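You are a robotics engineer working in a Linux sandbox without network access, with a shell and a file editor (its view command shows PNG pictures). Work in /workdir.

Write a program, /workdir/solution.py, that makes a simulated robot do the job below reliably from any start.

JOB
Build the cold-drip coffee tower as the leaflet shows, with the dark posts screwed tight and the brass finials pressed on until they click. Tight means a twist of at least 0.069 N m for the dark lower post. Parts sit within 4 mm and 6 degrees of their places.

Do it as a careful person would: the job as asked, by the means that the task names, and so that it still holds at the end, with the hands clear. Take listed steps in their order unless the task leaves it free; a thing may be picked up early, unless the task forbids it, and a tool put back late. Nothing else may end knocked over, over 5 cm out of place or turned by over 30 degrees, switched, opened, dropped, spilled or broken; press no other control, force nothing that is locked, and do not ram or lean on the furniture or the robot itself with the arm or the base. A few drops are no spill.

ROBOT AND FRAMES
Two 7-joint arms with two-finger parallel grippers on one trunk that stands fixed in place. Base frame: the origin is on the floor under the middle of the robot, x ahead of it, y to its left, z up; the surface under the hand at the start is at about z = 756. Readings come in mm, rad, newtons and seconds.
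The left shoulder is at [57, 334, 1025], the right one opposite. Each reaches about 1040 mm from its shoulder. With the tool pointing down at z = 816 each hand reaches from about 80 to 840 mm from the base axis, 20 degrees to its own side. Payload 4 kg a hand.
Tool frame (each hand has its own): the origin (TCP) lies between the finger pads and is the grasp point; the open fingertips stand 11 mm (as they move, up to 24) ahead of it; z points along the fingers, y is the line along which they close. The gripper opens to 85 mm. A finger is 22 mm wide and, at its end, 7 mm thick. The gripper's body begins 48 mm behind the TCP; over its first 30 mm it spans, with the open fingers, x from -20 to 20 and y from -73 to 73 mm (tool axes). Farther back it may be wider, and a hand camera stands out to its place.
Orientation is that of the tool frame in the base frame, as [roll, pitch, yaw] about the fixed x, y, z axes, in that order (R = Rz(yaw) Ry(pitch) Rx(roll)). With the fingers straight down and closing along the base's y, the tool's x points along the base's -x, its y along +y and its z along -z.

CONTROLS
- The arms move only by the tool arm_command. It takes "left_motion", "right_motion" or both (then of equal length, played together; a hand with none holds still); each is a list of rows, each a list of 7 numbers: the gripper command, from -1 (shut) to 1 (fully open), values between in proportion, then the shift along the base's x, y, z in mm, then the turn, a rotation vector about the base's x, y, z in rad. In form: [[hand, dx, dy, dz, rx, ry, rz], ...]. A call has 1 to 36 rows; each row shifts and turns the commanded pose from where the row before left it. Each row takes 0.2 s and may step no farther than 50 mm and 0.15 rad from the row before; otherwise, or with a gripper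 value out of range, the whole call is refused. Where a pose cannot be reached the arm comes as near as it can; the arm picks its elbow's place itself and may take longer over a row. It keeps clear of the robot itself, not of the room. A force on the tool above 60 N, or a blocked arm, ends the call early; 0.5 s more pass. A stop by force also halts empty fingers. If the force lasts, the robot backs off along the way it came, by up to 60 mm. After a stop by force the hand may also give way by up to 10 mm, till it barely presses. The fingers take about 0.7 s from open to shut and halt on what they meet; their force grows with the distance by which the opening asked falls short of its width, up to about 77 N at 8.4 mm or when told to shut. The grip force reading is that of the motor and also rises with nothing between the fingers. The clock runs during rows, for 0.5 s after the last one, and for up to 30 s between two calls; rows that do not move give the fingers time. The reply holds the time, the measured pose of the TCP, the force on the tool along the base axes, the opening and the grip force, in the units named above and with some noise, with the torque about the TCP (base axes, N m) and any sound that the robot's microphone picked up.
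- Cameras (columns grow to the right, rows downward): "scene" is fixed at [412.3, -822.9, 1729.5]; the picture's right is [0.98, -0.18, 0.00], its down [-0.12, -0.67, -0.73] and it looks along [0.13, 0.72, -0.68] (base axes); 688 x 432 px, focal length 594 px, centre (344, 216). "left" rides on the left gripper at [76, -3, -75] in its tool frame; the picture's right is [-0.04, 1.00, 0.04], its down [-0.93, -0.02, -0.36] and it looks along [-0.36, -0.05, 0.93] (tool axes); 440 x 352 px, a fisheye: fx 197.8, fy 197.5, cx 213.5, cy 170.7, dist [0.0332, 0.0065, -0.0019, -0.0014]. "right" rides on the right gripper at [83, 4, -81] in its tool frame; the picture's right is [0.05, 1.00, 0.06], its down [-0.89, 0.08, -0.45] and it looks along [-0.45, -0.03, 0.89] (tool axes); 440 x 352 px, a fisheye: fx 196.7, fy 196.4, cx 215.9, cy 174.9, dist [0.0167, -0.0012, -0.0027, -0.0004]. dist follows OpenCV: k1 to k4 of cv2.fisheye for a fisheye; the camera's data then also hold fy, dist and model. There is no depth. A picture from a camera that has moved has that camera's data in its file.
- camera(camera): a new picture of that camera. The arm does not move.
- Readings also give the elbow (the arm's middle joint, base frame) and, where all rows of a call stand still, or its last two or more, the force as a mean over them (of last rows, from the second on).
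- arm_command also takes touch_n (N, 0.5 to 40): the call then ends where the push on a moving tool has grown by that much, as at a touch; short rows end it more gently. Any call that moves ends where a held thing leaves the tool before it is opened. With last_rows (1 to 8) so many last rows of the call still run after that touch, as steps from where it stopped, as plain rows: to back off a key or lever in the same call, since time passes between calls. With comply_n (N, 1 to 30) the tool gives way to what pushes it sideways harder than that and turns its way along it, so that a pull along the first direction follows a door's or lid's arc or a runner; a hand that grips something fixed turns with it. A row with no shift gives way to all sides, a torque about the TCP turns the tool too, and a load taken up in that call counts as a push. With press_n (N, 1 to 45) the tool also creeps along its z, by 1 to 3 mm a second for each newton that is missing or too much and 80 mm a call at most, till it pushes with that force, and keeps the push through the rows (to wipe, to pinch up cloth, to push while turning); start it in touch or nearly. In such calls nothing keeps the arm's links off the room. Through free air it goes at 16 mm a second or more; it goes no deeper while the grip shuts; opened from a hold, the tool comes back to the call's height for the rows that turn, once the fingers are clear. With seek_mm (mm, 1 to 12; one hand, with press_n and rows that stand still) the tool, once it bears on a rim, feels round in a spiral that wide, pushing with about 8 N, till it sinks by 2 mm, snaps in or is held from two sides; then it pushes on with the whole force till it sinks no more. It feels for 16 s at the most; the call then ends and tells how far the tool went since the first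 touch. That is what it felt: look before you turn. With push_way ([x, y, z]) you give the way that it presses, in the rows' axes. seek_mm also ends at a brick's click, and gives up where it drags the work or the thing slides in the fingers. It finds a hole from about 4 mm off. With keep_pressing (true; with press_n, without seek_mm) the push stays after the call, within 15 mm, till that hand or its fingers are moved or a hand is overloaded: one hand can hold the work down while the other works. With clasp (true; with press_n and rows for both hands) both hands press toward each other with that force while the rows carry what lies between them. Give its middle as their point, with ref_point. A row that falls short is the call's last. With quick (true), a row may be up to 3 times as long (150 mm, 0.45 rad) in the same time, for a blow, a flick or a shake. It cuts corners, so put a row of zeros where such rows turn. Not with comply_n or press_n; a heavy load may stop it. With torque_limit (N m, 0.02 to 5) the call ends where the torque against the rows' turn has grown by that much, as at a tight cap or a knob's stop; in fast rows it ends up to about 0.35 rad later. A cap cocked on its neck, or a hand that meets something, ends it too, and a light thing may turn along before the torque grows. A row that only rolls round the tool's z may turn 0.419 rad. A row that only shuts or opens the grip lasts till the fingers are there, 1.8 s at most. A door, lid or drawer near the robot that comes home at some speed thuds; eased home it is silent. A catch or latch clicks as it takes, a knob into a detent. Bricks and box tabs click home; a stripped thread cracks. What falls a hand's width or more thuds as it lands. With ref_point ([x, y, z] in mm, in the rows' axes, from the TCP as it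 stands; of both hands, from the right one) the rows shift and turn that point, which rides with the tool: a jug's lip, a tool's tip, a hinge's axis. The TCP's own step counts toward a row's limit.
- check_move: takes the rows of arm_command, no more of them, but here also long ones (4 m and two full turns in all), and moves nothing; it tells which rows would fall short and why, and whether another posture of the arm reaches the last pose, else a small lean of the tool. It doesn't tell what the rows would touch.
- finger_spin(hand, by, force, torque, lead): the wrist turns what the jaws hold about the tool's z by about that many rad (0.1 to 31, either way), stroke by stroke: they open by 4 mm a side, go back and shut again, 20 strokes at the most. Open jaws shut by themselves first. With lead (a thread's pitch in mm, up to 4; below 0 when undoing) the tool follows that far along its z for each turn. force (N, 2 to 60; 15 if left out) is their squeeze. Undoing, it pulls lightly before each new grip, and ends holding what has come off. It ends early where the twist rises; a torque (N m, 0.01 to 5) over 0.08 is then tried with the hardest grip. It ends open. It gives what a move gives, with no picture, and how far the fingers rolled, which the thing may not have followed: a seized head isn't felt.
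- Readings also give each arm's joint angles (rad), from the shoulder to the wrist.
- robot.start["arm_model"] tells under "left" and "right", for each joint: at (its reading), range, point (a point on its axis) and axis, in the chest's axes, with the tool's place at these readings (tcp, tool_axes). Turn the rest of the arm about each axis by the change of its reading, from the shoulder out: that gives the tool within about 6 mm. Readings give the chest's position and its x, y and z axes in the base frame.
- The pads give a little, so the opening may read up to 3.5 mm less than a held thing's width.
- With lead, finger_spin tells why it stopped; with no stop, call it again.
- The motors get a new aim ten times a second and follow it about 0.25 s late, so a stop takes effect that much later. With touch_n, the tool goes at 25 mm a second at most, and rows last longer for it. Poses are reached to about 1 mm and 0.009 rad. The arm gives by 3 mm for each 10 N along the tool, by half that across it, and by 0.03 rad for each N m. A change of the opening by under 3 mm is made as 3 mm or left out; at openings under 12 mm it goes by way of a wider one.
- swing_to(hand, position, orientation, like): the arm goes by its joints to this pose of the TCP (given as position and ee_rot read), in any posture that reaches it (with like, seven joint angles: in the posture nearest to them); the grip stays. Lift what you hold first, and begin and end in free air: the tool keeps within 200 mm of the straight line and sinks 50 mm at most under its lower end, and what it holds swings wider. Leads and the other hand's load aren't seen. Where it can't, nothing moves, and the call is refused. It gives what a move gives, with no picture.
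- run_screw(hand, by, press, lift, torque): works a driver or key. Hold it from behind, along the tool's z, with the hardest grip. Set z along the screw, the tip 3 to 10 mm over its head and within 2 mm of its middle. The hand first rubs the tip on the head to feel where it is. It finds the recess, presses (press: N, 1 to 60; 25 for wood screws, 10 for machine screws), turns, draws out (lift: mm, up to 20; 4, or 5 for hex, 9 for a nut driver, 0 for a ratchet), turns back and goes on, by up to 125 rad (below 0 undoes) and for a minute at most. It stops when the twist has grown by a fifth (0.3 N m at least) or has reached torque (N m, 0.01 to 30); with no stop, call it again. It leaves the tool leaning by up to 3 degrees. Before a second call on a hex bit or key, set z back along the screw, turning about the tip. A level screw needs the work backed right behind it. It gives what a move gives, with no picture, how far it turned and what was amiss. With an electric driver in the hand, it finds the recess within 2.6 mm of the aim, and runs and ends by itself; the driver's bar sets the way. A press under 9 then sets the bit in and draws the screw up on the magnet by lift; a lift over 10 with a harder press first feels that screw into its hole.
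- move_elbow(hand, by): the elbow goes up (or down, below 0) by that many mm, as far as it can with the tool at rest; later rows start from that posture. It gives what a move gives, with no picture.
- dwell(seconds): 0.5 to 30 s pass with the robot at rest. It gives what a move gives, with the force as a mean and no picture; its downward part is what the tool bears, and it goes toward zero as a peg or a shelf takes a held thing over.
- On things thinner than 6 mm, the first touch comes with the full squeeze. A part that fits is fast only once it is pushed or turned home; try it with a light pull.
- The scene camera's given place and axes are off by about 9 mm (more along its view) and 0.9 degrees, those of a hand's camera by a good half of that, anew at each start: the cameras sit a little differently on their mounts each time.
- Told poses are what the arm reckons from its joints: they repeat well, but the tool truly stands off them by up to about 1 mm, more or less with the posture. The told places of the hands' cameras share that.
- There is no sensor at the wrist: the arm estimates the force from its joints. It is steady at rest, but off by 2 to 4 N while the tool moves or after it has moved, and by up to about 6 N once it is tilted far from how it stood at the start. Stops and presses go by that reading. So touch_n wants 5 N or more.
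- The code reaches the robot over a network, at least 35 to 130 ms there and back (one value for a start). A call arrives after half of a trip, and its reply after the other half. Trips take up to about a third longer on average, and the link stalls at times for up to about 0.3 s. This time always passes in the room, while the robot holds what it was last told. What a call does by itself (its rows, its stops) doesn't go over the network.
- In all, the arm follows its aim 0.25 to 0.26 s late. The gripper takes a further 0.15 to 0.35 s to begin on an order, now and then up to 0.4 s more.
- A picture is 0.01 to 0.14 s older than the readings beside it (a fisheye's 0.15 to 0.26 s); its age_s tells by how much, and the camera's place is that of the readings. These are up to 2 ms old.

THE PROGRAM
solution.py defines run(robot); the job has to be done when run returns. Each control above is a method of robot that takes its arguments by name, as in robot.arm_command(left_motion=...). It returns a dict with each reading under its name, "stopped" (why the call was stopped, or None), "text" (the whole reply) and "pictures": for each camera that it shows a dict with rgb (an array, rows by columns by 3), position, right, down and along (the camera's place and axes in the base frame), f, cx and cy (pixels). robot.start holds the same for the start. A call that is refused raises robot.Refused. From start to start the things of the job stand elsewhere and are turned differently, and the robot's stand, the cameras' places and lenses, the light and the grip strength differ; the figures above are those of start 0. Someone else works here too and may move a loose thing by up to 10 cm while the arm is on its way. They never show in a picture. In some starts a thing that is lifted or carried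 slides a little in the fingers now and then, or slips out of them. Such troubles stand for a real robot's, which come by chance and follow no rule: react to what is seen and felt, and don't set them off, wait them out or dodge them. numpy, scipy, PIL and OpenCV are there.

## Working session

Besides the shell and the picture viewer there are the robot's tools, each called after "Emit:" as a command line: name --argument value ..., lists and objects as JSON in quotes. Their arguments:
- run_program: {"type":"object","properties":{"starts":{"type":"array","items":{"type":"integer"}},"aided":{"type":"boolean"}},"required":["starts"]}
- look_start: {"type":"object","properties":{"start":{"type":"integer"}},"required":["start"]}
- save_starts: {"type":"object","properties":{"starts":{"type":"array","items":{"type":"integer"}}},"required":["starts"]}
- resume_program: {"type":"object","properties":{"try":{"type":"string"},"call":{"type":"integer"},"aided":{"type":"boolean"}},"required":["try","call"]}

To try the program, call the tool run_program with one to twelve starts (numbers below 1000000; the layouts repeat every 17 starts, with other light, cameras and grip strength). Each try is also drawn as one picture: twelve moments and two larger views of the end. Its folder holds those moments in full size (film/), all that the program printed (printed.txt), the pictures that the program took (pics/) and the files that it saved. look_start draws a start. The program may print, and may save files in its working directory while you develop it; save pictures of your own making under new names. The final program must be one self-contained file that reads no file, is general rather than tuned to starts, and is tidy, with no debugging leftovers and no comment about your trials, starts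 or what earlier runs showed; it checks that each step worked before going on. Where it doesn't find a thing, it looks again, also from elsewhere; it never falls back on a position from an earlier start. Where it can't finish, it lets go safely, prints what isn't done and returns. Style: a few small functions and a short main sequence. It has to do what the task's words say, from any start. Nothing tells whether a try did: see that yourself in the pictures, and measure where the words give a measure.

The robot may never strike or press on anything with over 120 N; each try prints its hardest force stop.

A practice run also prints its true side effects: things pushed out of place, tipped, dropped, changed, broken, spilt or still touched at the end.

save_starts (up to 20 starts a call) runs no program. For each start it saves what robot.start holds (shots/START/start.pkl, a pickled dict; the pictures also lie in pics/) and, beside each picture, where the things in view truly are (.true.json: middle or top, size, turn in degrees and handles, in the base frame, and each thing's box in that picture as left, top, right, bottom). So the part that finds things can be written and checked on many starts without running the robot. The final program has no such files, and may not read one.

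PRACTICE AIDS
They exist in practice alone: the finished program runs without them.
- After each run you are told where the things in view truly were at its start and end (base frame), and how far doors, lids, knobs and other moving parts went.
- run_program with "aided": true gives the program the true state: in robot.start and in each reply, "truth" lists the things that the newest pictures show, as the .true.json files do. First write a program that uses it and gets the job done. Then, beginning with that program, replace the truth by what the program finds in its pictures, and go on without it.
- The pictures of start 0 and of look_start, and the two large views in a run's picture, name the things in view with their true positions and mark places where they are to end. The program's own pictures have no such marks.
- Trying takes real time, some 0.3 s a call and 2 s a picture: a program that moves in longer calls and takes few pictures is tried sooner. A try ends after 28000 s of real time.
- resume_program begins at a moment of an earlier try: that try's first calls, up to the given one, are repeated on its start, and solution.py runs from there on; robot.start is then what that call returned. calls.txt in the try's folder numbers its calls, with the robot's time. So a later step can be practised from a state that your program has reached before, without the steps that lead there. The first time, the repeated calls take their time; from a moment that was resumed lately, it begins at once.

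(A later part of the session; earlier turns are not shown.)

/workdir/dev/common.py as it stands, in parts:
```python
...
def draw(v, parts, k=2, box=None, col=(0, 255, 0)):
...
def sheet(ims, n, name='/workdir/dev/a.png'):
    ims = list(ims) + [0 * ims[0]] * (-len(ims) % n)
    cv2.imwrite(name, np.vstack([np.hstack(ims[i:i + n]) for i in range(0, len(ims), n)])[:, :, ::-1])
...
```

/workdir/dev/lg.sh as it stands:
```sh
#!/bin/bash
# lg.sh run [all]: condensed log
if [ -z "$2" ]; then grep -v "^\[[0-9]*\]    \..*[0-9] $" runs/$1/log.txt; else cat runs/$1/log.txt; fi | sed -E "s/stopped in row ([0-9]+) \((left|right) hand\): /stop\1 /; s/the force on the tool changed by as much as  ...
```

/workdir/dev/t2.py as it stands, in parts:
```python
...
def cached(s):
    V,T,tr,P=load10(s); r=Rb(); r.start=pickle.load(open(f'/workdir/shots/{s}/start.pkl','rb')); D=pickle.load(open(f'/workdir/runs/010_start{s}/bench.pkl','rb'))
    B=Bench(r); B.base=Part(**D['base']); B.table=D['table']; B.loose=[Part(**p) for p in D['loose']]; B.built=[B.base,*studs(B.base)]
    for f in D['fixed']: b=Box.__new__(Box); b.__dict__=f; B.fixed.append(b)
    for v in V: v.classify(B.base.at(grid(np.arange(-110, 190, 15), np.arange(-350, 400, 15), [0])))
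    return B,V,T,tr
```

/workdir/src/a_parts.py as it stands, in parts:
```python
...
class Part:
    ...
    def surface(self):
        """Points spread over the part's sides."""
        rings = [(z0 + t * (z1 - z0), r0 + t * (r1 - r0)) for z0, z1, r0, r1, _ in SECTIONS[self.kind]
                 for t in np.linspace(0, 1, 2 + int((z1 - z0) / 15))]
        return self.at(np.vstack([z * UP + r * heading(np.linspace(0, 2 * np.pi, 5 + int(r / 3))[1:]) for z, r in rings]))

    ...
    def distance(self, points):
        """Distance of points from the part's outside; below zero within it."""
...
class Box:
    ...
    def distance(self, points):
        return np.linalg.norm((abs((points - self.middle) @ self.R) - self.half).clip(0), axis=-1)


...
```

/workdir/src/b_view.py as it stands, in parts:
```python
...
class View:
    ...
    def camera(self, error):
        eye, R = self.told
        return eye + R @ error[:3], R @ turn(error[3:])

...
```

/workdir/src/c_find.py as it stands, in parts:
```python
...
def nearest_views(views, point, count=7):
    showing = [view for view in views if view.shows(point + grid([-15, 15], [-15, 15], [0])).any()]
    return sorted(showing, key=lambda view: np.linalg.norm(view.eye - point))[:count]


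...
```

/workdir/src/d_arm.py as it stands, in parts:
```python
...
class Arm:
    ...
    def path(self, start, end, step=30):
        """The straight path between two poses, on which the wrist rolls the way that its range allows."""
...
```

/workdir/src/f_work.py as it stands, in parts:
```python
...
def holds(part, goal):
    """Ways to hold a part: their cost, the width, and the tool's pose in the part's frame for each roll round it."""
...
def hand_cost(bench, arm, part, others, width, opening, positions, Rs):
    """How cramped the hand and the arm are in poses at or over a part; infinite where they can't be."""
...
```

View /workdir/runs/011_start15/film.png

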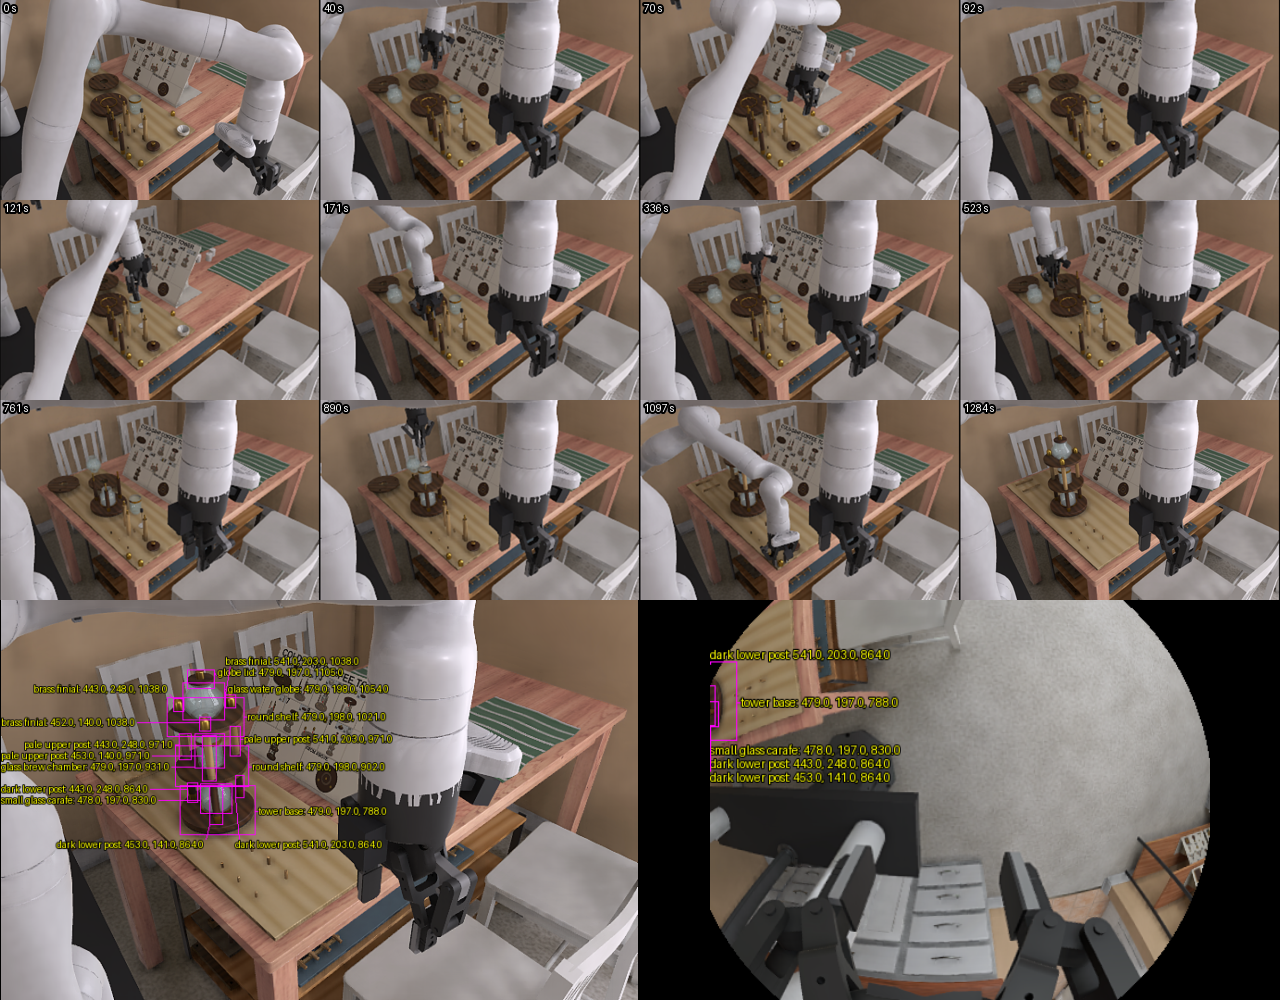

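```bash
cd /workdir && ls -la --time-style=full-iso runs/011_start15 runs/011_start13 runs/011_start15/pics | head -50; head -20 runs/011_start15/calls.txt; dev/lg.sh 011_start15 | tail -32; cat runs/011_start15/printed.txt | head -40
```

```text
runs/011_start13:
total 22544
drwxr-xr-x  4 agent agent     4096 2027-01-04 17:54:24.783043876 +0000 .
drwxr-xr-x 30 agent agent     4096 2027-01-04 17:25:14.102970035 +0000 ..
-rw-r--r--  1 agent agent     8498 1970-01-01 00:00:00.000000000 +0000 calls.txt
drwxr-xr-x  2 agent agent     4096 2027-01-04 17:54:24.747043874 +0000 film
-rw-r--r--  1 agent agent  1717012 1970-01-01 00:00:00.000000000 +0000 film.png
-rw-r--r--  1 agent agent    31185 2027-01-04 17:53:04.731916126 +0000 log.txt
drwxr-xr-x  2 agent agent    12288 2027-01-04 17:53:00.808195430 +0000 pics
-rw-r--r--  1 agent agent      301 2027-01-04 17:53:04.731916126 +0000 printed.txt
-rw-r--r--  1 agent agent    56899 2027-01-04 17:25:14.108160174 +0000 solution.py
-rw-r--r--  1 agent agent 21227076 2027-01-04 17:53:04.743040500 +0000 views.pkl

runs/011_start15:
total 31148
drwxr-xr-x  4 agent agent     4096 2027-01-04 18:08:12.455078786 +0000 .
drwxr-xr-x 30 agent agent     4096 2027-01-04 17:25:14.102970035 +0000 ..
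-rw-r--r--  1 agent agent    12438 1970-01-01 00:00:00.000000000 +0000 calls.txt
drwxr-xr-x  2 agent agent     4096 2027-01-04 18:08:12.411078784 +0000 film
-rw-r--r--  1 agent agent  1643371 1970-01-01 00:00:00.000000000 +0000 film.png
-rw-r--r--  1 agent agent    44195 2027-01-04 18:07:39.771978553 +0000 log.txt
drwxr-xr-x  2 agent agent    12288 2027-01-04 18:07:36.383933070 +0000 pics
-rw-r--r--  1 agent agent        0 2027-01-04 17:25:08.840630666 +0000 printed.txt
-rw-r--r--  1 agent agent    56899 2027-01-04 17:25:08.520397627 +0000 solution.py
-rw-r--r--  1 agent agent 30101298 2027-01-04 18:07:39.791077408 +0000 views.pkl

runs/011_start15/pics:
total 29512
drwxr-xr-x 2 agent agent  12288 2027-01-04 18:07:36.383933070 +0000 .
drwxr-xr-x 4 agent agent   4096 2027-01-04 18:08:12.455078786 +0000 ..
-rw-r--r-- 1 agent agent    272 1970-01-01 00:00:00.000000000 +0000 000_left.json
-rw-r--r-- 1 agent agent 238379 1970-01-01 00:00:00.000000000 +0000 000_left.png
-rw-r--r-- 1 agent agent    277 1970-01-01 00:00:00.000000000 +0000 000_right.json
-rw-r--r-- 1 agent agent 221330 1970-01-01 00:00:00.000000000 +0000 000_right.png
-rw-r--r-- 1 agent agent    196 1970-01-01 00:00:00.000000000 +0000 000_scene.json
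-rw-r--r-- 1 agent agent 408022 1970-01-01 00:00:00.000000000 +0000 000_scene.png
-rw-r--r-- 1 agent agent    276 1970-01-01 00:00:00.000000000 +0000 011_left.json
-rw-r--r-- 1 agent agent 243501 1970-01-01 00:00:00.000000000 +0000 011_left.png
-rw-r--r-- 1 agent agent    273 1970-01-01 00:00:00.000000000 +0000 015_left.json
-rw-r--r-- 1 agent agent 233387 1970-01-01 00:00:00.000000000 +0000 015_left.png
-rw-r--r-- 1 agent agent    274 1970-01-01 00:00:00.000000000 +0000 018_left.json
-rw-r--r-- 1 agent agent 239471 1970-01-01 00:00:00.000000000 +0000 018_left.png
-rw-r--r-- 1 agent agent    273 1970-01-01 00:00:00.000000000 +0000 022_left.json
-rw-r--r-- 1 agent agent 234124 1970-01-01 00:00:00.000000000 +0000 022_left.png
-rw-r--r-- 1 agent agent    272 1970-01-01 00:00:00.000000000 +0000 025_left.json
-rw-r--r-- 1 agent agent 235917 1970-01-01 00:00:00.000000000 +0000 025_left.png
-rw-r--r-- 1 agent agent    270 1970-01-01 00:00:00.000000000 +0000 029_left.json
-rw-r--r-- 1 agent agent 241807 1970-01-01 00:00:00.000000000 +0000 029_left.png
-rw-r--r-- 1 agent agent    278 1970-01-01 00:00:00.000000000 +0000 034_right.json
-rw-r--r-- 1 agent agent 221222 1970-01-01 00:00:00.000000000 +0000 034_right.png
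1 7.8 s arm_command
2 9.9 s arm_command
3 20.8 s swing_to
4 22.3 s arm_command
5 31.9 s swing_to
6 35.2 s arm_command
7 36.3 s dwell
8 36.3 s camera
9 39.7 s arm_command
10 40.8 s dwell
11 40.8 s camera
12 43.0 s arm_command
13 44.0 s dwell
14 44.1 s camera
15 47.6 s arm_command
16 48.7 s dwell
17 48.8 s camera
18 50.8 s arm_command
19 51.9 s dwell
20 51.9 s camera
[484] pressed [ 2.5 -0.1 -5.2] [-0.8 3.6 39.9]
[488] placed [ 0.1 -0.1 0. ] 0.22 T[ 4.2 2.3 -2.1]
[488] == finial left 2.85 tilt 15.0
[496] seen [-0.4 -0.4 0. ] 0.66 T?
[501] load [ 0.3 -0.2 -0. ] [0. 2.2 0. ] foot [ 0.7 -0.1 0.1] 0.37 T? T?
[507] load [ 0.6 -0.2 -0.2] [-0. 4.1 0. ] foot [ 0.2 -1.3 0.4] 0.38 T? T?
[510] load [ 0.7 -0.2 -0.8] [0. 3.9 0.1] foot [ 0.2 -1.2 0.9] 0.43 T? T?
[510] seat [-1.9 2.3 -0. ] -1.19 0.5 T[-1. -2.9 -2. ]
[512] . l 16r g12 {touch_n: 7} t1197 [ 455. 141.6 1057.6] F [ 0.6 -0.1 1.2] w 19.6 51.6 ["stop15 TOUCH"]
[512] gap [ 0.1 -0.3 0.5] [ 0.6 -0.1 1.2]
[514] . l 15r g0 {press_n: 42} t1201 [ 455.4 140.1 1052.2] F [-4.6 1.9 41.5] w 19.6 52.1 [heard: snap]
[514] pressed [ 0.5 -1.8 -4.9] [-4.6 1.9 41.5]
[518] placed [-1.6 0.4 0. ] 0.36 T?
[518] == globe left 0.16 tilt 0.0
[526] seen [-0.8 -0.1 0. ] 0.43 T[ 0.2 -1. 0.1]
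[531] load [ 0.6 -0.1 3. ] [-0. 0.2 0. ] foot [-0.1 0.8 -3. ] 0.52 T[-0.3 -1.7 -5.4] T[-0.2 -2.3 -2.4]
[537] load [0.1 0.1 0.1] [ 0. 0.6 -0. ] foot [-0.5 -0.4 -0.1] 0.54 T[ 1.4 0.9 -2.6] T[ 1.6 0.9 -2.5]
[540] load [-0.1 -0.1 -0. ] [0. 0.5 0. ] foot [-0.1 -0.3 0. ] 0.56 T[ 1.5 0.7 -3.1] T[ 1.4 0.7 -3.1]
[540] seat [ 0.2 3.5 -0. ] 0.0 0.54 T[ 0.6 -0.4 -2.6]
[542] . l 22r g43 {touch_n: 7} t1242 [ 479.7 199.2 1102.9] F [ 0.1 -0.3 0.4] w 49.7 51.5 ["stop22 TOUCH"]
[542] gap [-0.3 -0.5 -1.6] [ 0.1 -0.3 0.4]
[546] placed [-1.3 -1.4 -0. ] 0.58 T[ 0.5 -0.5 -4.1]
[546] == lid left 0.83 tilt 0.0
[553] seen [ 0.5 -0.9 0. ] 0.62 T[-0.7 0.1 0.2]
[558] load [-0.6 0.4 1.1] [ 0. -0.3 0. ] foot [-0.3 -0.7 -1.1] 0.44 T[-1. -1.3 -1. ] T[-0.8 -0.6 0.1]
[564] load [-0.3 0.4 0.8] [-0. 0.1 -0. ] foot [ 0.4 -0.1 -0.8] 0.55 T[ 0.1 -0.8 -1.4] T[-0.3 -0.6 -0.6]
[567] load [-0.5 0.6 0.9] [-0. -0. -0.] foot [ 0.7 -0.3 -0.9] 0.53 T[ 0.7 -0.4 -1.3] T[ 0.1 -0.1 -0.4]
[567] seat [-0.2 1.2 0. ] 0.0 0.58 T[ 0.7 -1.8 -4.1]
[569] . l 15r g9 {touch_n: 7} t1277 [ 477.7 201.3 1132.1] F [ 1. -0.5 1.1] w 16.8 45.5 ["stop15 TOUCH"]
[569] gap [-0.3 0.2 -2.9] [ 1. -0.5 1.1]
[573] placed [-0.3 2. -0. ] 0.44 T[-0.1 -0.2 -4.7]
[574] cpu 50.6
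```

```bash
cd /workdir && dev/lg.sh 011_start13 | grep -v "load \[" | head -42; cat > /tmp/a.py <<'E'
import pickle, sys, numpy as np
for run in ('011_start13','011_start15'):
    V = pickle.load(open(f'/workdir/runs/{run}/views.pkl','rb')); last=None
    for v in V:
        b=[t for t in v['truth'] if t['name']=='tower base']
        if b:
            s=(tuple(np.round(b[0]['centre'],0)), round(b[0]['yaw']))
            if s!=last: print(run, v['n'], b[0]['centre'], b[0]['yaw'])
            last=s
print(b)
E
python /tmp/a.py
```

```text
[70] == dark post right 0.22 tilt 0.0
[77] seen [-0.3 0.1 0. ] 0.63 T[ 0. -0.4 0.6]
[90] seat [-0.1 1.7 0. ] 0.57 0.61 T[-0.1 -0.6 0.6]
[92] . r 20r g10 {touch_n: 7} t203 [547.6 27.2 913.3] F [ 0.1 -0.8 1.1] w 17.3 56.5 ["stop6 TOUCH"]
[92] gap [ 0.1 0.6 16.6] [ 0.1 -0.8 1.1]
[93] . r 3r g10 {press_n: 10, seek_mm: 5} t211 [548.3 22.2 902.5] F [-1.8 -0.3 -0.2] w 16.8 43.4 [went: [0.7, -4.8, -10.8], stop3 it sank and bears again, or is held from two sides; the commanded pose is now the measured one]
[93] sought [ 0.8 -4.4 5.8] [-1.8 -0.3 -0.2]
[97] placed [-0.6 -0.6 0. ] 0.43 T[-0.3 -2.1 3.3]
[101] . finger r {by: 31} t284 [548.2 22.4 902.5] F [-0.7 0.3 -1.5] w 25.2 0.1 [fingers rolled: 15.708, strokes: 6]
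[102] . finger r {by: 31} t323 [548.1 22.6 901.3] F [-2. -1. -2.7] w 25.2 0.1 [fingers rolled: 5.62, strokes: 4, stopped: the twist at the wrist rose to the torque asked for]
[106] screwed T[-0.3 -2.1 0.3]
[106] == dark post right 0.28 tilt 0.0
[113] seen [-0.1 0.5 0. ] 0.63 T[-0.4 -0.3 0.6]
[126] seat [ 0.5 -0.4 0. ] -0.42 0.62 T[-0.4 1. 0.6]
[128] . r 20r g10 {touch_n: 7} t364 [466. 95. 903.4] F [-2.3 0.6 0.8] w 17.3 57.6 ["stop17 TOUCH"]
[128] gap [-0.3 1. 3.6] [-2.3 0.6 0.8]
[132] placed [ 0.4 0.5 -0. ] 0.36 T[-0.2 1.1 3.3]
[137] . finger l {by: 31} t444 [465.6 96.1 901.6] F [-0.4 -2.4 1. ] w 25.2 0.0 [fingers rolled: 16.232, strokes: 6]
[138] . finger l {by: 31} t482 [466.8 95.5 900.1] F [-0.5 -3.6 0.2] w 25.2 0.2 [fingers rolled: 5.166, strokes: 4, stopped: the twist at the wrist rose to the torque asked for]
[142] screwed T[-0.2 1.1 0.3]
[142] == dark post right 0.34 tilt 15.0
[151] seen [-0.1 -0.4 0. ] 0.68 T?
[164] seat [-0.1 0.4 -0. ] 0.02 0.6 T[-0.2 0. 0.7]
[166] . r 20r g10 {touch_n: 7} t522 [444.9 -14.1 903.4] F [-1.6 -0.5 -1.2] w 17.3 56.3 ["stop15 TOUCH"]
[166] gap [-0.9 0.2 3.7] [-1.6 -0.5 -1.2]
[170] placed [-1.4 0.4 0. ] 0.41 T?
[174] . finger r {by: 31} t596 [444.2 -12.2 903.6] F [-0.4 -1.8 -1.2] w 25.2 0.0 [fingers rolled: 16.057, strokes: 6]
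[175] . finger r {by: 31} t635 [443.5 -12.8 902.6] F [-0.3 -0.4 -1.9] w 25.2 0.0 [fingers rolled: 5.166, strokes: 4, stopped: the twist at the wrist rose to the torque asked for]
[179] screwed T?
[179] == carafe left 0.26 tilt 0.0
[188] seen [-0.4 -0.1 0. ] 0.64 T[0.6 0.6 0.6]
[202] seat [-0.4 -0.1 0. ] 0.3 0.36 T[0.1 0.5 0.6]
[204] . l 14r g37 {touch_n: 7} t675 [486.6 33.7 880.1] F [-1.5 -2.5 0.7] w 44.9 56.5 ["stop14 TOUCH"]
[204] gap [ 0.3 -1.1 0.3] [-1.5 -2.5 0.7]
[208] placed [0.4 0.3 0. ] 0.57 T[1.1 1.5 0.3]
[208] == funnel right 1.33 tilt 0.0
[217] seen [ 0.5 0. -0. ] 0.72 T[-0.8 0.2 -0.6]
[230] seat [1.4 0.9 0. ] -0.0 0.47 T[-0.3 0.7 0.3]
[232] . r 18r g45 {touch_n: 7} t715 [488.5 36.1 899. ] F [-1. 0.7 -0.4] w 51.1 42.0 ["stop17 TOUCH"]
[232] gap [0.4 0.8 0.1] [-1. 0.7 -0.4]
[236] placed [ 0.2 0.2 -0. ] 0.59 T[ 0.2 0.6 -0.8]
[236] == shelf left 0.29 tilt 0.0
011_start13 9 [486.0, 35.0, 791.0] -101.0
011_start13 142 [486.0, 35.0, 791.0] -102.0
011_start13 170 [486.0, 35.0, 791.0] -101.0
011_start13 179 [486.0, 35.0, 791.0] -102.0
011_start13 294 [486.0, 34.0, 791.0] -102.0
011_start13 355 [492.0, 29.0, 791.0] -108.0
011_start13 380 [491.0, 29.0, 791.0] -108.0
011_start15 8 [479.0, 195.0, 788.0] -82.0
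011_start15 139 [477.0, 197.0, 788.0] -83.0
011_start15 177 [479.0, 197.0, 788.0] -85.0
[{'name': 'tower base', 'centre': [479.0, 197.0, 788.0], 'size': [171.0, 171.0, 34.0], 'yaw': -85.0, 'tilt': 0, 'foot_top_z': [771.0, 805.0]}]
```

```bash
cd /workdir && cat > solution.py <<'E'
import numpy as np
def run(robot):
    s='left'
    r=robot.finger_spin(hand=s, by=31, force=20, torque=0.035, lead=1)
    print([l for l in r['text'].split('\n') if l and not l.startswith(('left', 'right', 'chest', 'truth'))])
    r=robot.arm_command(left_motion=[[-1,0,0,0,0,0,0]]*4)
    out=[]
    for k in range(45):
        r=robot.arm_command(left_motion=[[-1,0,0,0,0,0,-0.035]]+[[-1,0,0,0,0,0,0]]*2)
        out.append((round(r['left_ee_rot'][2],3), r['left_torque'][2]))
        if 'heard' in r['text']: out.append(r['text'][r['text'].index('heard'):][:30])
        if k%9==8:
            p=robot.camera(camera='left'); b=[t for t in p['truth'] if t['name']=='tower base'][0]
            print(out, r['left_force'], b['centre'], b['yaw']); out=[]
E
```

```text
(no output)
```

Emit:
resume_program --try "011_start15" --call 99 --aided true

```text
start 15: the program ran to its end; ended at 389 s after 52 calls; force stops 0; side effects: tower low is still touched; picture: runs/012_start15/film.png
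truly, at the start (base frame, mm): tower base middle [479.0, 195.0, 788.0], turned -82.0 degrees; pale upper post middle [478.0, 32.0, 835.0], turned -82.0 degrees; pale upper post middle [460.0, -26.0, 835.0], turned -32.0 degrees; pale upper post middle [499.0, -91.0, 835.0], turned 127.0 degrees; round shelf middle [542.0, 387.0, 787.0], turned -82.0 degrees; round shelf middle [363.0, 484.0, 787.0], turned 147.0 degrees; small glass carafe middle [368.0, 333.0, 809.0], turned -82.0 degrees; china funnel middle [646.0, -145.0, 783.0], turned -48.0 degrees; glass brew chamber middle [558.0, 86.0, 811.0], turned -75.0 degrees; lift-out filter middle [532.0, -12.0, 817.0], turned -173.0 degrees; glass water globe middle [556.0, 540.0, 816.0], turned -82.0 degrees; globe lid middle [501.0, -143.0, 785.0], turned 58.0 degrees; dark lower post middle [403.0, 22.0, 843.0], turned -82.0 degrees; brass finial middle [417.0, -188.0, 782.0], turned 179.0 degrees; dark lower post middle [401.0, -22.0, 843.0], turned 50.0 degrees; brass finial middle [398.0, -135.0, 782.0], turned 138.0 degrees
truly, at the end (base frame, mm): tower base middle [479.0, 229.0, 788.0], turned -114.0 degrees; pale upper post middle [478.0, 33.0, 835.0], turned -82.0 degrees; pale upper post middle [460.0, -26.0, 835.0], turned -32.0 degrees; pale upper post middle [499.0, -91.0, 835.0], turned 127.0 degrees; round shelf middle [543.0, 387.0, 787.0], turned -82.0 degrees; round shelf middle [363.0, 484.0, 787.0], turned 147.0 degrees; small glass carafe middle [368.0, 333.0, 809.0], turned -82.0 degrees; china funnel middle [647.0, -145.0, 783.0], turned -48.0 degrees; glass brew chamber middle [558.0, 86.0, 811.0], turned -75.0 degrees; lift-out filter middle [532.0, -12.0, 817.0], turned -173.0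 degrees; glass water globe middle [556.0, 540.0, 816.0], turned -82.0 degrees; globe lid middle [501.0, -143.0, 785.0], turned 58.0 degrees; dark lower post middle [536.0, 204.0, 864.0], turned -15.0 degrees; brass finial middle [417.0, -188.0, 782.0], turned 179.0 degrees; dark lower post middle [401.0, -22.0, 843.0], turned 50.0 degrees; brass finial middle [398.0, -135.0, 782.0], turned 138.0 degrees
['time: 334.8', 'fingers rolled: 12.793', 'strokes: 7', 'stopped: the twist at the wrist rose to the torque asked for']
[(-1.381, -0.09), (-1.419, -0.07), (-1.457, -0.08), (-1.492, -0.06), (-1.524, -0.06), (-1.557, 0.04), (-1.585, 0.4), (-1.616, 0.33), (-1.651, 0.32)] [1.6, 0.7, 0.2] [479.0, 195.0, 788.0] -82.0
[(-1.687, 0.32), (-1.725, 0.16), (-1.761, 0.19), (-1.801, 0.1), (-1.838, 0.11), (-1.869, 0.0), (-1.909, -0.04), (-1.946, -0.1), (-1.981, -0.12)] [0.6, 0.4, 0.0] [479.0, 195.0, 788.0] -82.0
[(-2.014, 0.04), (-2.044, 0.17), (-2.079, 0.22), (-2.116, 0.26), (-2.147, 0.24), (-2.187, 0.12), (-2.224, 0.22), (-2.26, 0.14), (-2.293, 0.12)] [-4.6, -3.1, 1.5] [473.0, 202.0, 788.0] -91.0
[(-2.335, 0.17), (-2.368, 0.12), (-2.403, 0.07), (-2.436, 0.08), (-2.47, 0.12), (-2.505, 0.08), (-2.534, 0.29), (-2.576, 0.12), (-2.606, 0.38)] [-3.5, -0.6, 1.4] [477.0, 223.0, 788.0] -109.0
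[(-2.639, 0.41), (-2.676, 0.22), (-2.705, 0.36), (-2.749, 0.09), (-2.777, 0.19), (-2.815, 0.18), (-2.852, 0.17), (-2.889, 0.12), (-2.927, 0.12)] [-1.1, -1.3, 1.2] [479.0, 229.0, 788.0] -114.0
```

```bash
cd /workdir && cat > solution.py <<'E'
import numpy as np
def run(robot):
    s='left'
    def spin(**kw):
        r=robot.finger_spin(hand=s, lead=1, **kw)
        p=robot.camera(camera='left'); b=[t for t in p['truth'] if t['name']=='tower base'][0]; d=[t for t in p['truth'] if t['name']=='dark lower post' and t['centre'][2]>855][0]
        print(kw, [l[:40] for l in r['text'].split('\n') if l and not l.startswith(('left', 'right', 'chest', 'truth'))], b['centre'][:2], b['yaw'], d['yaw'])
    spin(by=31, force=20, torque=0.035)
    for t in (0.035, 0.06, 0.08, 0.1, 0.12, 0.14, 0.17, 0.2, 0.25, 0.3):
        spin(by=0.3, force=40, torque=t)
E
```

```text
(no output)
```

Emit:
resume_program --try "011_start15" --call 99 --aided true

```text
start 15: the program ran to its end; ended at 454 s after 22 calls; force stops 0; side effects: the hand isn't clear of tower low; picture: runs/013_start15/film.png
truly, at the start (base frame, mm): tower base middle [479.0, 195.0, 788.0], turned -82.0 degrees; pale upper post middle [478.0, 32.0, 835.0], turned -82.0 degrees; pale upper post middle [460.0, -26.0, 835.0], turned -32.0 degrees; pale upper post middle [499.0, -91.0, 835.0], turned 127.0 degrees; round shelf middle [542.0, 387.0, 787.0], turned -82.0 degrees; round shelf middle [363.0, 484.0, 787.0], turned 147.0 degrees; small glass carafe middle [368.0, 333.0, 809.0], turned -82.0 degrees; china funnel middle [646.0, -145.0, 783.0], turned -48.0 degrees; glass brew chamber middle [558.0, 86.0, 811.0], turned -75.0 degrees; lift-out filter middle [532.0, -12.0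, 817.0], turned -173.0 degrees; glass water globe middle [556.0, 540.0, 816.0], turned -82.0 degrees; globe lid middle [501.0, -143.0, 785.0], turned 58.0 degrees; dark lower post middle [403.0, 22.0, 843.0], turned -82.0 degrees; brass finial middle [417.0, -188.0, 782.0], turned 179.0 degrees; dark lower post middle [401.0, -22.0, 843.0], turned 50.0 degrees; brass finial middle [398.0, -135.0, 782.0], turned 138.0 degrees
truly, at the end (base frame, mm): tower base middle [477.0, 196.0, 788.0], turned -85.0 degrees; pale upper post middle [478.0, 32.0, 835.0], turned -82.0 degrees; pale upper post middle [460.0, -26.0, 835.0], turned -32.0 degrees; pale upper post middle [499.0, -91.0, 835.0], turned 127.0 degrees; round shelf middle [542.0, 387.0, 787.0], turned -82.0 degrees; round shelf middle [363.0, 484.0, 787.0], turned 147.0 degrees; small glass carafe middle [368.0, 333.0, 809.0], turned -82.0 degrees; china funnel middle [646.0, -145.0, 783.0], turned -48.0 degrees; glass brew chamber middle [558.0, 86.0, 811.0], turned -75.0 degrees; lift-out filter middle [532.0, -12.0, 817.0], turned -173.0 degrees; glass water globe middle [556.0, 540.0, 816.0], turned -82.0 degrees; globe lid middle [501.0, -143.0, 785.0], turned 58.0 degrees; dark lower post middle [539.0, 202.0, 864.0], turned 15.0 degrees; brass finial middle [417.0, -188.0, 782.0], turned 179.0 degrees; dark lower post middle [401.0, -22.0, 843.0], turned 50.0 degrees; brass finial middle [398.0, -135.0, 782.0], turned 138.0 degrees
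{'by': 31, 'force': 20, 'torque': 0.035} ['time: 334.8', 'fingers rolled: 12.793', 'strokes: 7', 'stopped: the twist at the wrist rose to '] [479.0, 195.0] -82.0 31.0
{'by': 0.3, 'force': 40, 'torque': 0.035} ['time: 347.8', 'fingers rolled: 0.105', 'strokes: 2', 'stopped: the twist at the wrist rose to '] [479.0, 195.0] -82.0 18.0
{'by': 0.3, 'force': 40, 'torque': 0.06} ['time: 360.1', 'fingers rolled: 0.017', 'strokes: 2', 'stopped: the twist at the wrist rose to '] [479.0, 195.0] -82.0 19.0
{'by': 0.3, 'force': 40, 'torque': 0.08} ['time: 372.4', 'fingers rolled: 0.017', 'strokes: 2', 'stopped: the twist at the wrist rose to '] [479.0, 195.0] -83.0 17.0
{'by': 0.3, 'force': 40, 'torque': 0.1} ['time: 385.3', 'fingers rolled: 0.017', 'strokes: 2', 'stopped: the twist at the wrist rose to '] [479.0, 195.0] -83.0 18.0
{'by': 0.3, 'force': 40, 'torque': 0.12} ['time: 397.9', 'fingers rolled: 0.035', 'strokes: 2', 'stopped: the twist at the wrist rose to '] [479.0, 195.0] -83.0 18.0
{'by': 0.3, 'force': 40, 'torque': 0.14} ['time: 410.8', 'fingers rolled: 0.122', 'strokes: 2', 'stopped: the twist at the wrist rose to '] [479.0, 195.0] -83.0 19.0
{'by': 0.3, 'force': 40, 'torque': 0.17} ['time: 423.4', 'fingers rolled: 0.035', 'strokes: 2', 'stopped: the twist at the wrist rose to '] [478.0, 195.0] -83.0 17.0
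{'by': 0.3, 'force': 40, 'torque': 0.2} ['time: 436.1', 'fingers rolled: 0.105', 'strokes: 2', 'stopped: the twist at the wrist rose to '] [478.0, 195.0] -83.0 19.0
{'by': 0.3, 'force': 40, 'torque': 0.25} ['time: 441.6', 'fingers rolled: 0.297', 'strokes: 1'] [478.0, 195.0] -83.0 17.0
{'by': 0.3, 'force': 40, 'torque': 0.3} ['time: 454.0', 'fingers rolled: 0.017', 'strokes: 2', 'stopped: the twist at the wrist rose to '] [477.0, 196.0] -85.0 15.0
```

```bash
cd /workdir
cat dev/t2.py dev/t3.py; ls runs/010_start10; time python dev/t3.py 10 12 2>&1 | tail -40
```

```text
from common import *
class Rb: pass
def bench10(s, search=True):
    V,T,tr,P=load10(s); r=Rb(); r.start=pickle.load(open(f'/workdir/shots/{s}/start.pkl','rb'))
    B=Bench(r); B.base=find_base(V); origin,R=B.base.foot,B.base.R; points=np.vstack(list(P.values()))
    u, v, z = ((points - origin) @ R).T
    B.table = origin[2] + np.median(z[(np.hypot(u, v) < 500) & (abs(z + 12) < 7)])
    B.fixed = [Box(origin, R * 1, np.array([-123, -363, -50]) * B.base.scale, np.array([195, 412, 0]) * B.base.scale), leaflet_box(points[(np.hypot(u, v) < 600) & (u > 150) & (abs(z - 185) < 165)])]
    B.built=[B.base,*studs(B.base)]
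    if search: B.search(V,origin+40*X,(340,500))
    return B,V,T,tr
if __name__=='__main__':
  for s in map(int,sys.argv[1:]):
    t0=time.time(); B,V,T,tr=bench10(s); out=[]
    for p in B.loose:
        e=min([t['centre']-p.middle for t in tr if KIND[t['name']]==p.kind]+[np.full(3,999)],key=np.linalg.norm)
        if np.linalg.norm(e)>2.5 or not p.upright: out.append(f'{p.kind} '+(f'{np.hypot(*e[:2]):.1f},{e[2]:.1f}' if np.linalg.norm(e)<15 else '-')+f' t{np.degrees(np.arccos(min(1,p.axis[2]))):.0f}')
    print(s,len(B.loose),round(B.table-B.base.foot[2],1),' | '.join(out),round(time.time()-t0))
    for a in B.arms: a.robot=None
    pickle.dump(dict(base=B.base.__dict__,table=B.table,fixed=[f.__dict__ for f in B.fixed],loose=[p.__dict__ for p in B.loose]),open(f'/workdir/runs/010_start{s}/bench.pkl','wb'))
def cached(s):
    V,T,tr,P=load10(s); r=Rb(); r.start=pickle.load(open(f'/workdir/shots/{s}/start.pkl','rb')); D=pickle.load(open(f'/workdir/runs/010_start{s}/bench.pkl','rb'))
    B=Bench(r); B.base=Part(**D['base']); B.table=D['table']; B.loose=[Part(**p) for p in D['loose']]; B.built=[B.base,*studs(B.base)]
    for f in D['fixed']: b=Box.__new__(Box); b.__dict__=f; B.fixed.append(b)
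    for v in V: v.classify(B.base.at(grid(np.arange(-110, 190, 15), np.arange(-350, 400, 15), [0])))
    return B,V,T,tr
from t2 import *
for s in map(int,sys.argv[1:]):
    B,V,T,tr=cached(s); out=[]; t0=time.time()
    for a in B.arms: a.aim=a.rest; a.position=a.rest[0]
    for goal,depth in goals(B.base):
        o=[(plan_grasp(B,p,goal),p) for p in B.loose if p.kind==goal.kind]
        g,p=min(o,key=lambda x:x[0].cost if x[0] else 99)
        if g:
            a=g.arm; r1=B.route(a,*g.pick); B.loose.remove(p); a.aim=g.pick; a.load=p.moved(-g.pick[1].T@g.pick[0],g.pick[1].T); a.grip=a.width=g.width
            r2=B.route(a,*g.put); a.aim=g.put; a.load=None; a.grip=85
            out.append(f"{goal.kind[:4]}:{a.side[0]}{np.degrees(np.arccos(min(1,-g.put[1][2,2]))):.0f}/{g.cost:.1f}"+('' if r1 and r2 else f' ROUTE{bool(r1)}'))
        else: out.append(goal.kind+':NONE'); B.loose.remove(p)
        B.built.append(goal)
    print(s,*out,round(time.time()-t0))
bench.pkl
cal.pkl
calls.txt
film
film.png
pics
pics.pkl
printed.txt
solution.py
10 dark:r0/0.2 dark:r0/0.1 dark:r0/0.1 cara:l0/0.3 funn:r0/0.7 shel:l0/0.3 cham:r0/1.1 filter:NONE pale:r0/0.2 pale:r0/0.1 pale:r0/0.1 shel:r0/0.4 fini:r0/1.9 fini:r0/2.0 fini:r0/2.0 glob:l15/0.3 lid:r15/0.9 38
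12 dark:l15/0.3 dark:l15/0.3 dark post:NONE cara:l0/0.2 funn:r15/0.9 shel:l0/0.2 cham:r45/1.6 filt:r30/2.7 pale:l15/0.3 pale:r30/0.4 pale:r15/0.2 shel:l0/0.3 fini:l15/2.2 fini:r30/3.2 fini:r15/2.5 glob:l15/0.3 lid:l30/1.2 50
real	1m30.446s
user	1m30.274s
sys	0m0.280s
```

```bash
cd /workdir && cat > /tmp/a.py <<'E'
import sys; sys.path.insert(0,'/workdir/dev')
from t2 import *
ims=[]
for s,kind in ((10,'filter'),(12,'dark post')):
    B,V,T,tr=cached(s)
    print(s,'base',B.base.foot)
    for p in B.loose:
        if p.kind==kind:
            others=[o for o in B.fixed+B.parts if o is not p]
            best={}
            for arm,(cost,width,pos,Rs) in itertools.product(B.arms,holds(p,p)):
                c=hand_cost(B,arm,p,others,width,width+13,p.foot+pos@p.R.T,p.R@Rs).min()+cost
                key=arm.side[0],round(np.degrees(np.arcsin(Rs[0][2,0])))
                if c<best.get(key,np.inf): best[key]=round(c,1)
            print(p.foot,best,sorted((round(o.distance(p.surface()).min()),getattr(o,'kind','box')) for o in others)[:4])
            q=p
    for v in nearest_views(V,q.middle,2): ims.append(draw(v,[q],2,(q.middle,200)))
sheet(ims,4)
E
python /tmp/a.py
```

```text
10 base [546.81 -77.69 775.1 ]
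[ 712.84 -305.94  775.09] {('l', 45): np.float64(0.7), ('r', 0): np.float64(0.1), ('r', 15): np.float64(0.2), ('r', 30): np.float64(0.4), ('r', 45): np.float64(0.6), ('r', -15): np.float64(0.3), ('r', -30): np.float64(0.5)} [(0, 'box'), (44, 'box'), (47, 'lid'), (64, 'funnel')]
12 base [624.87  97.54 775.22]
[ 533.05 -217.27  775.21] {('l', 15): np.float64(0.2), ('l', 30): np.float64(0.5), ('l', 45): np.float64(1.0), ('l', -15): np.float64(0.4), ('l', -30): np.float64(0.7), ('r', 0): np.float64(0.0), ('r', 15): np.float64(0.2), ('r', 30): np.float64(0.4), ('r', 45): np.float64(0.8), ('r', -15): np.float64(0.3), ('r', -30): np.float64(0.5)} [(0, 'box'), (19, 'finial'), (27, 'finial'), (51, 'pale post')]
[538.74 -79.74 775.22] {('l', 0): np.float64(0.1), ('l', 15): np.float64(0.3), ('l', 30): np.float64(0.5), ('l', 45): np.float64(0.8), ('l', -15): np.float64(0.4), ('l', -30): np.float64(0.6), ('r', 0): np.float64(0.1), ('r', 15): np.float64(0.3), ('r', 30): np.float64(0.6), ('r', 45): np.float64(0.8), ('r', -15): np.float64(0.3), ('r', -30): np.float64(0.6)} [(0, 'box'), (24, 'pale post'), (49, 'dark post'), (52, 'finial')]
[ 536.08 -145.    775.21] {('l', 0): np.float64(0.1), ('l', 15): np.float64(0.2), ('l', 30): np.float64(0.6), ('l', 45): np.float64(0.9), ('l', -15): np.float64(0.3), ('l', -30): np.float64(0.6), ('r', 0): np.float64(0.0), ('r', 15): np.float64(0.2), ('r', 30): np.float64(0.5), ('r', 45): np.float64(1.1), ('r', -15): np.float64(0.3), ('r', -30): np.float64(0.5)} [(0, 'box'), (23, 'finial'), (49, 'dark post'), (56, 'dark post')]
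```

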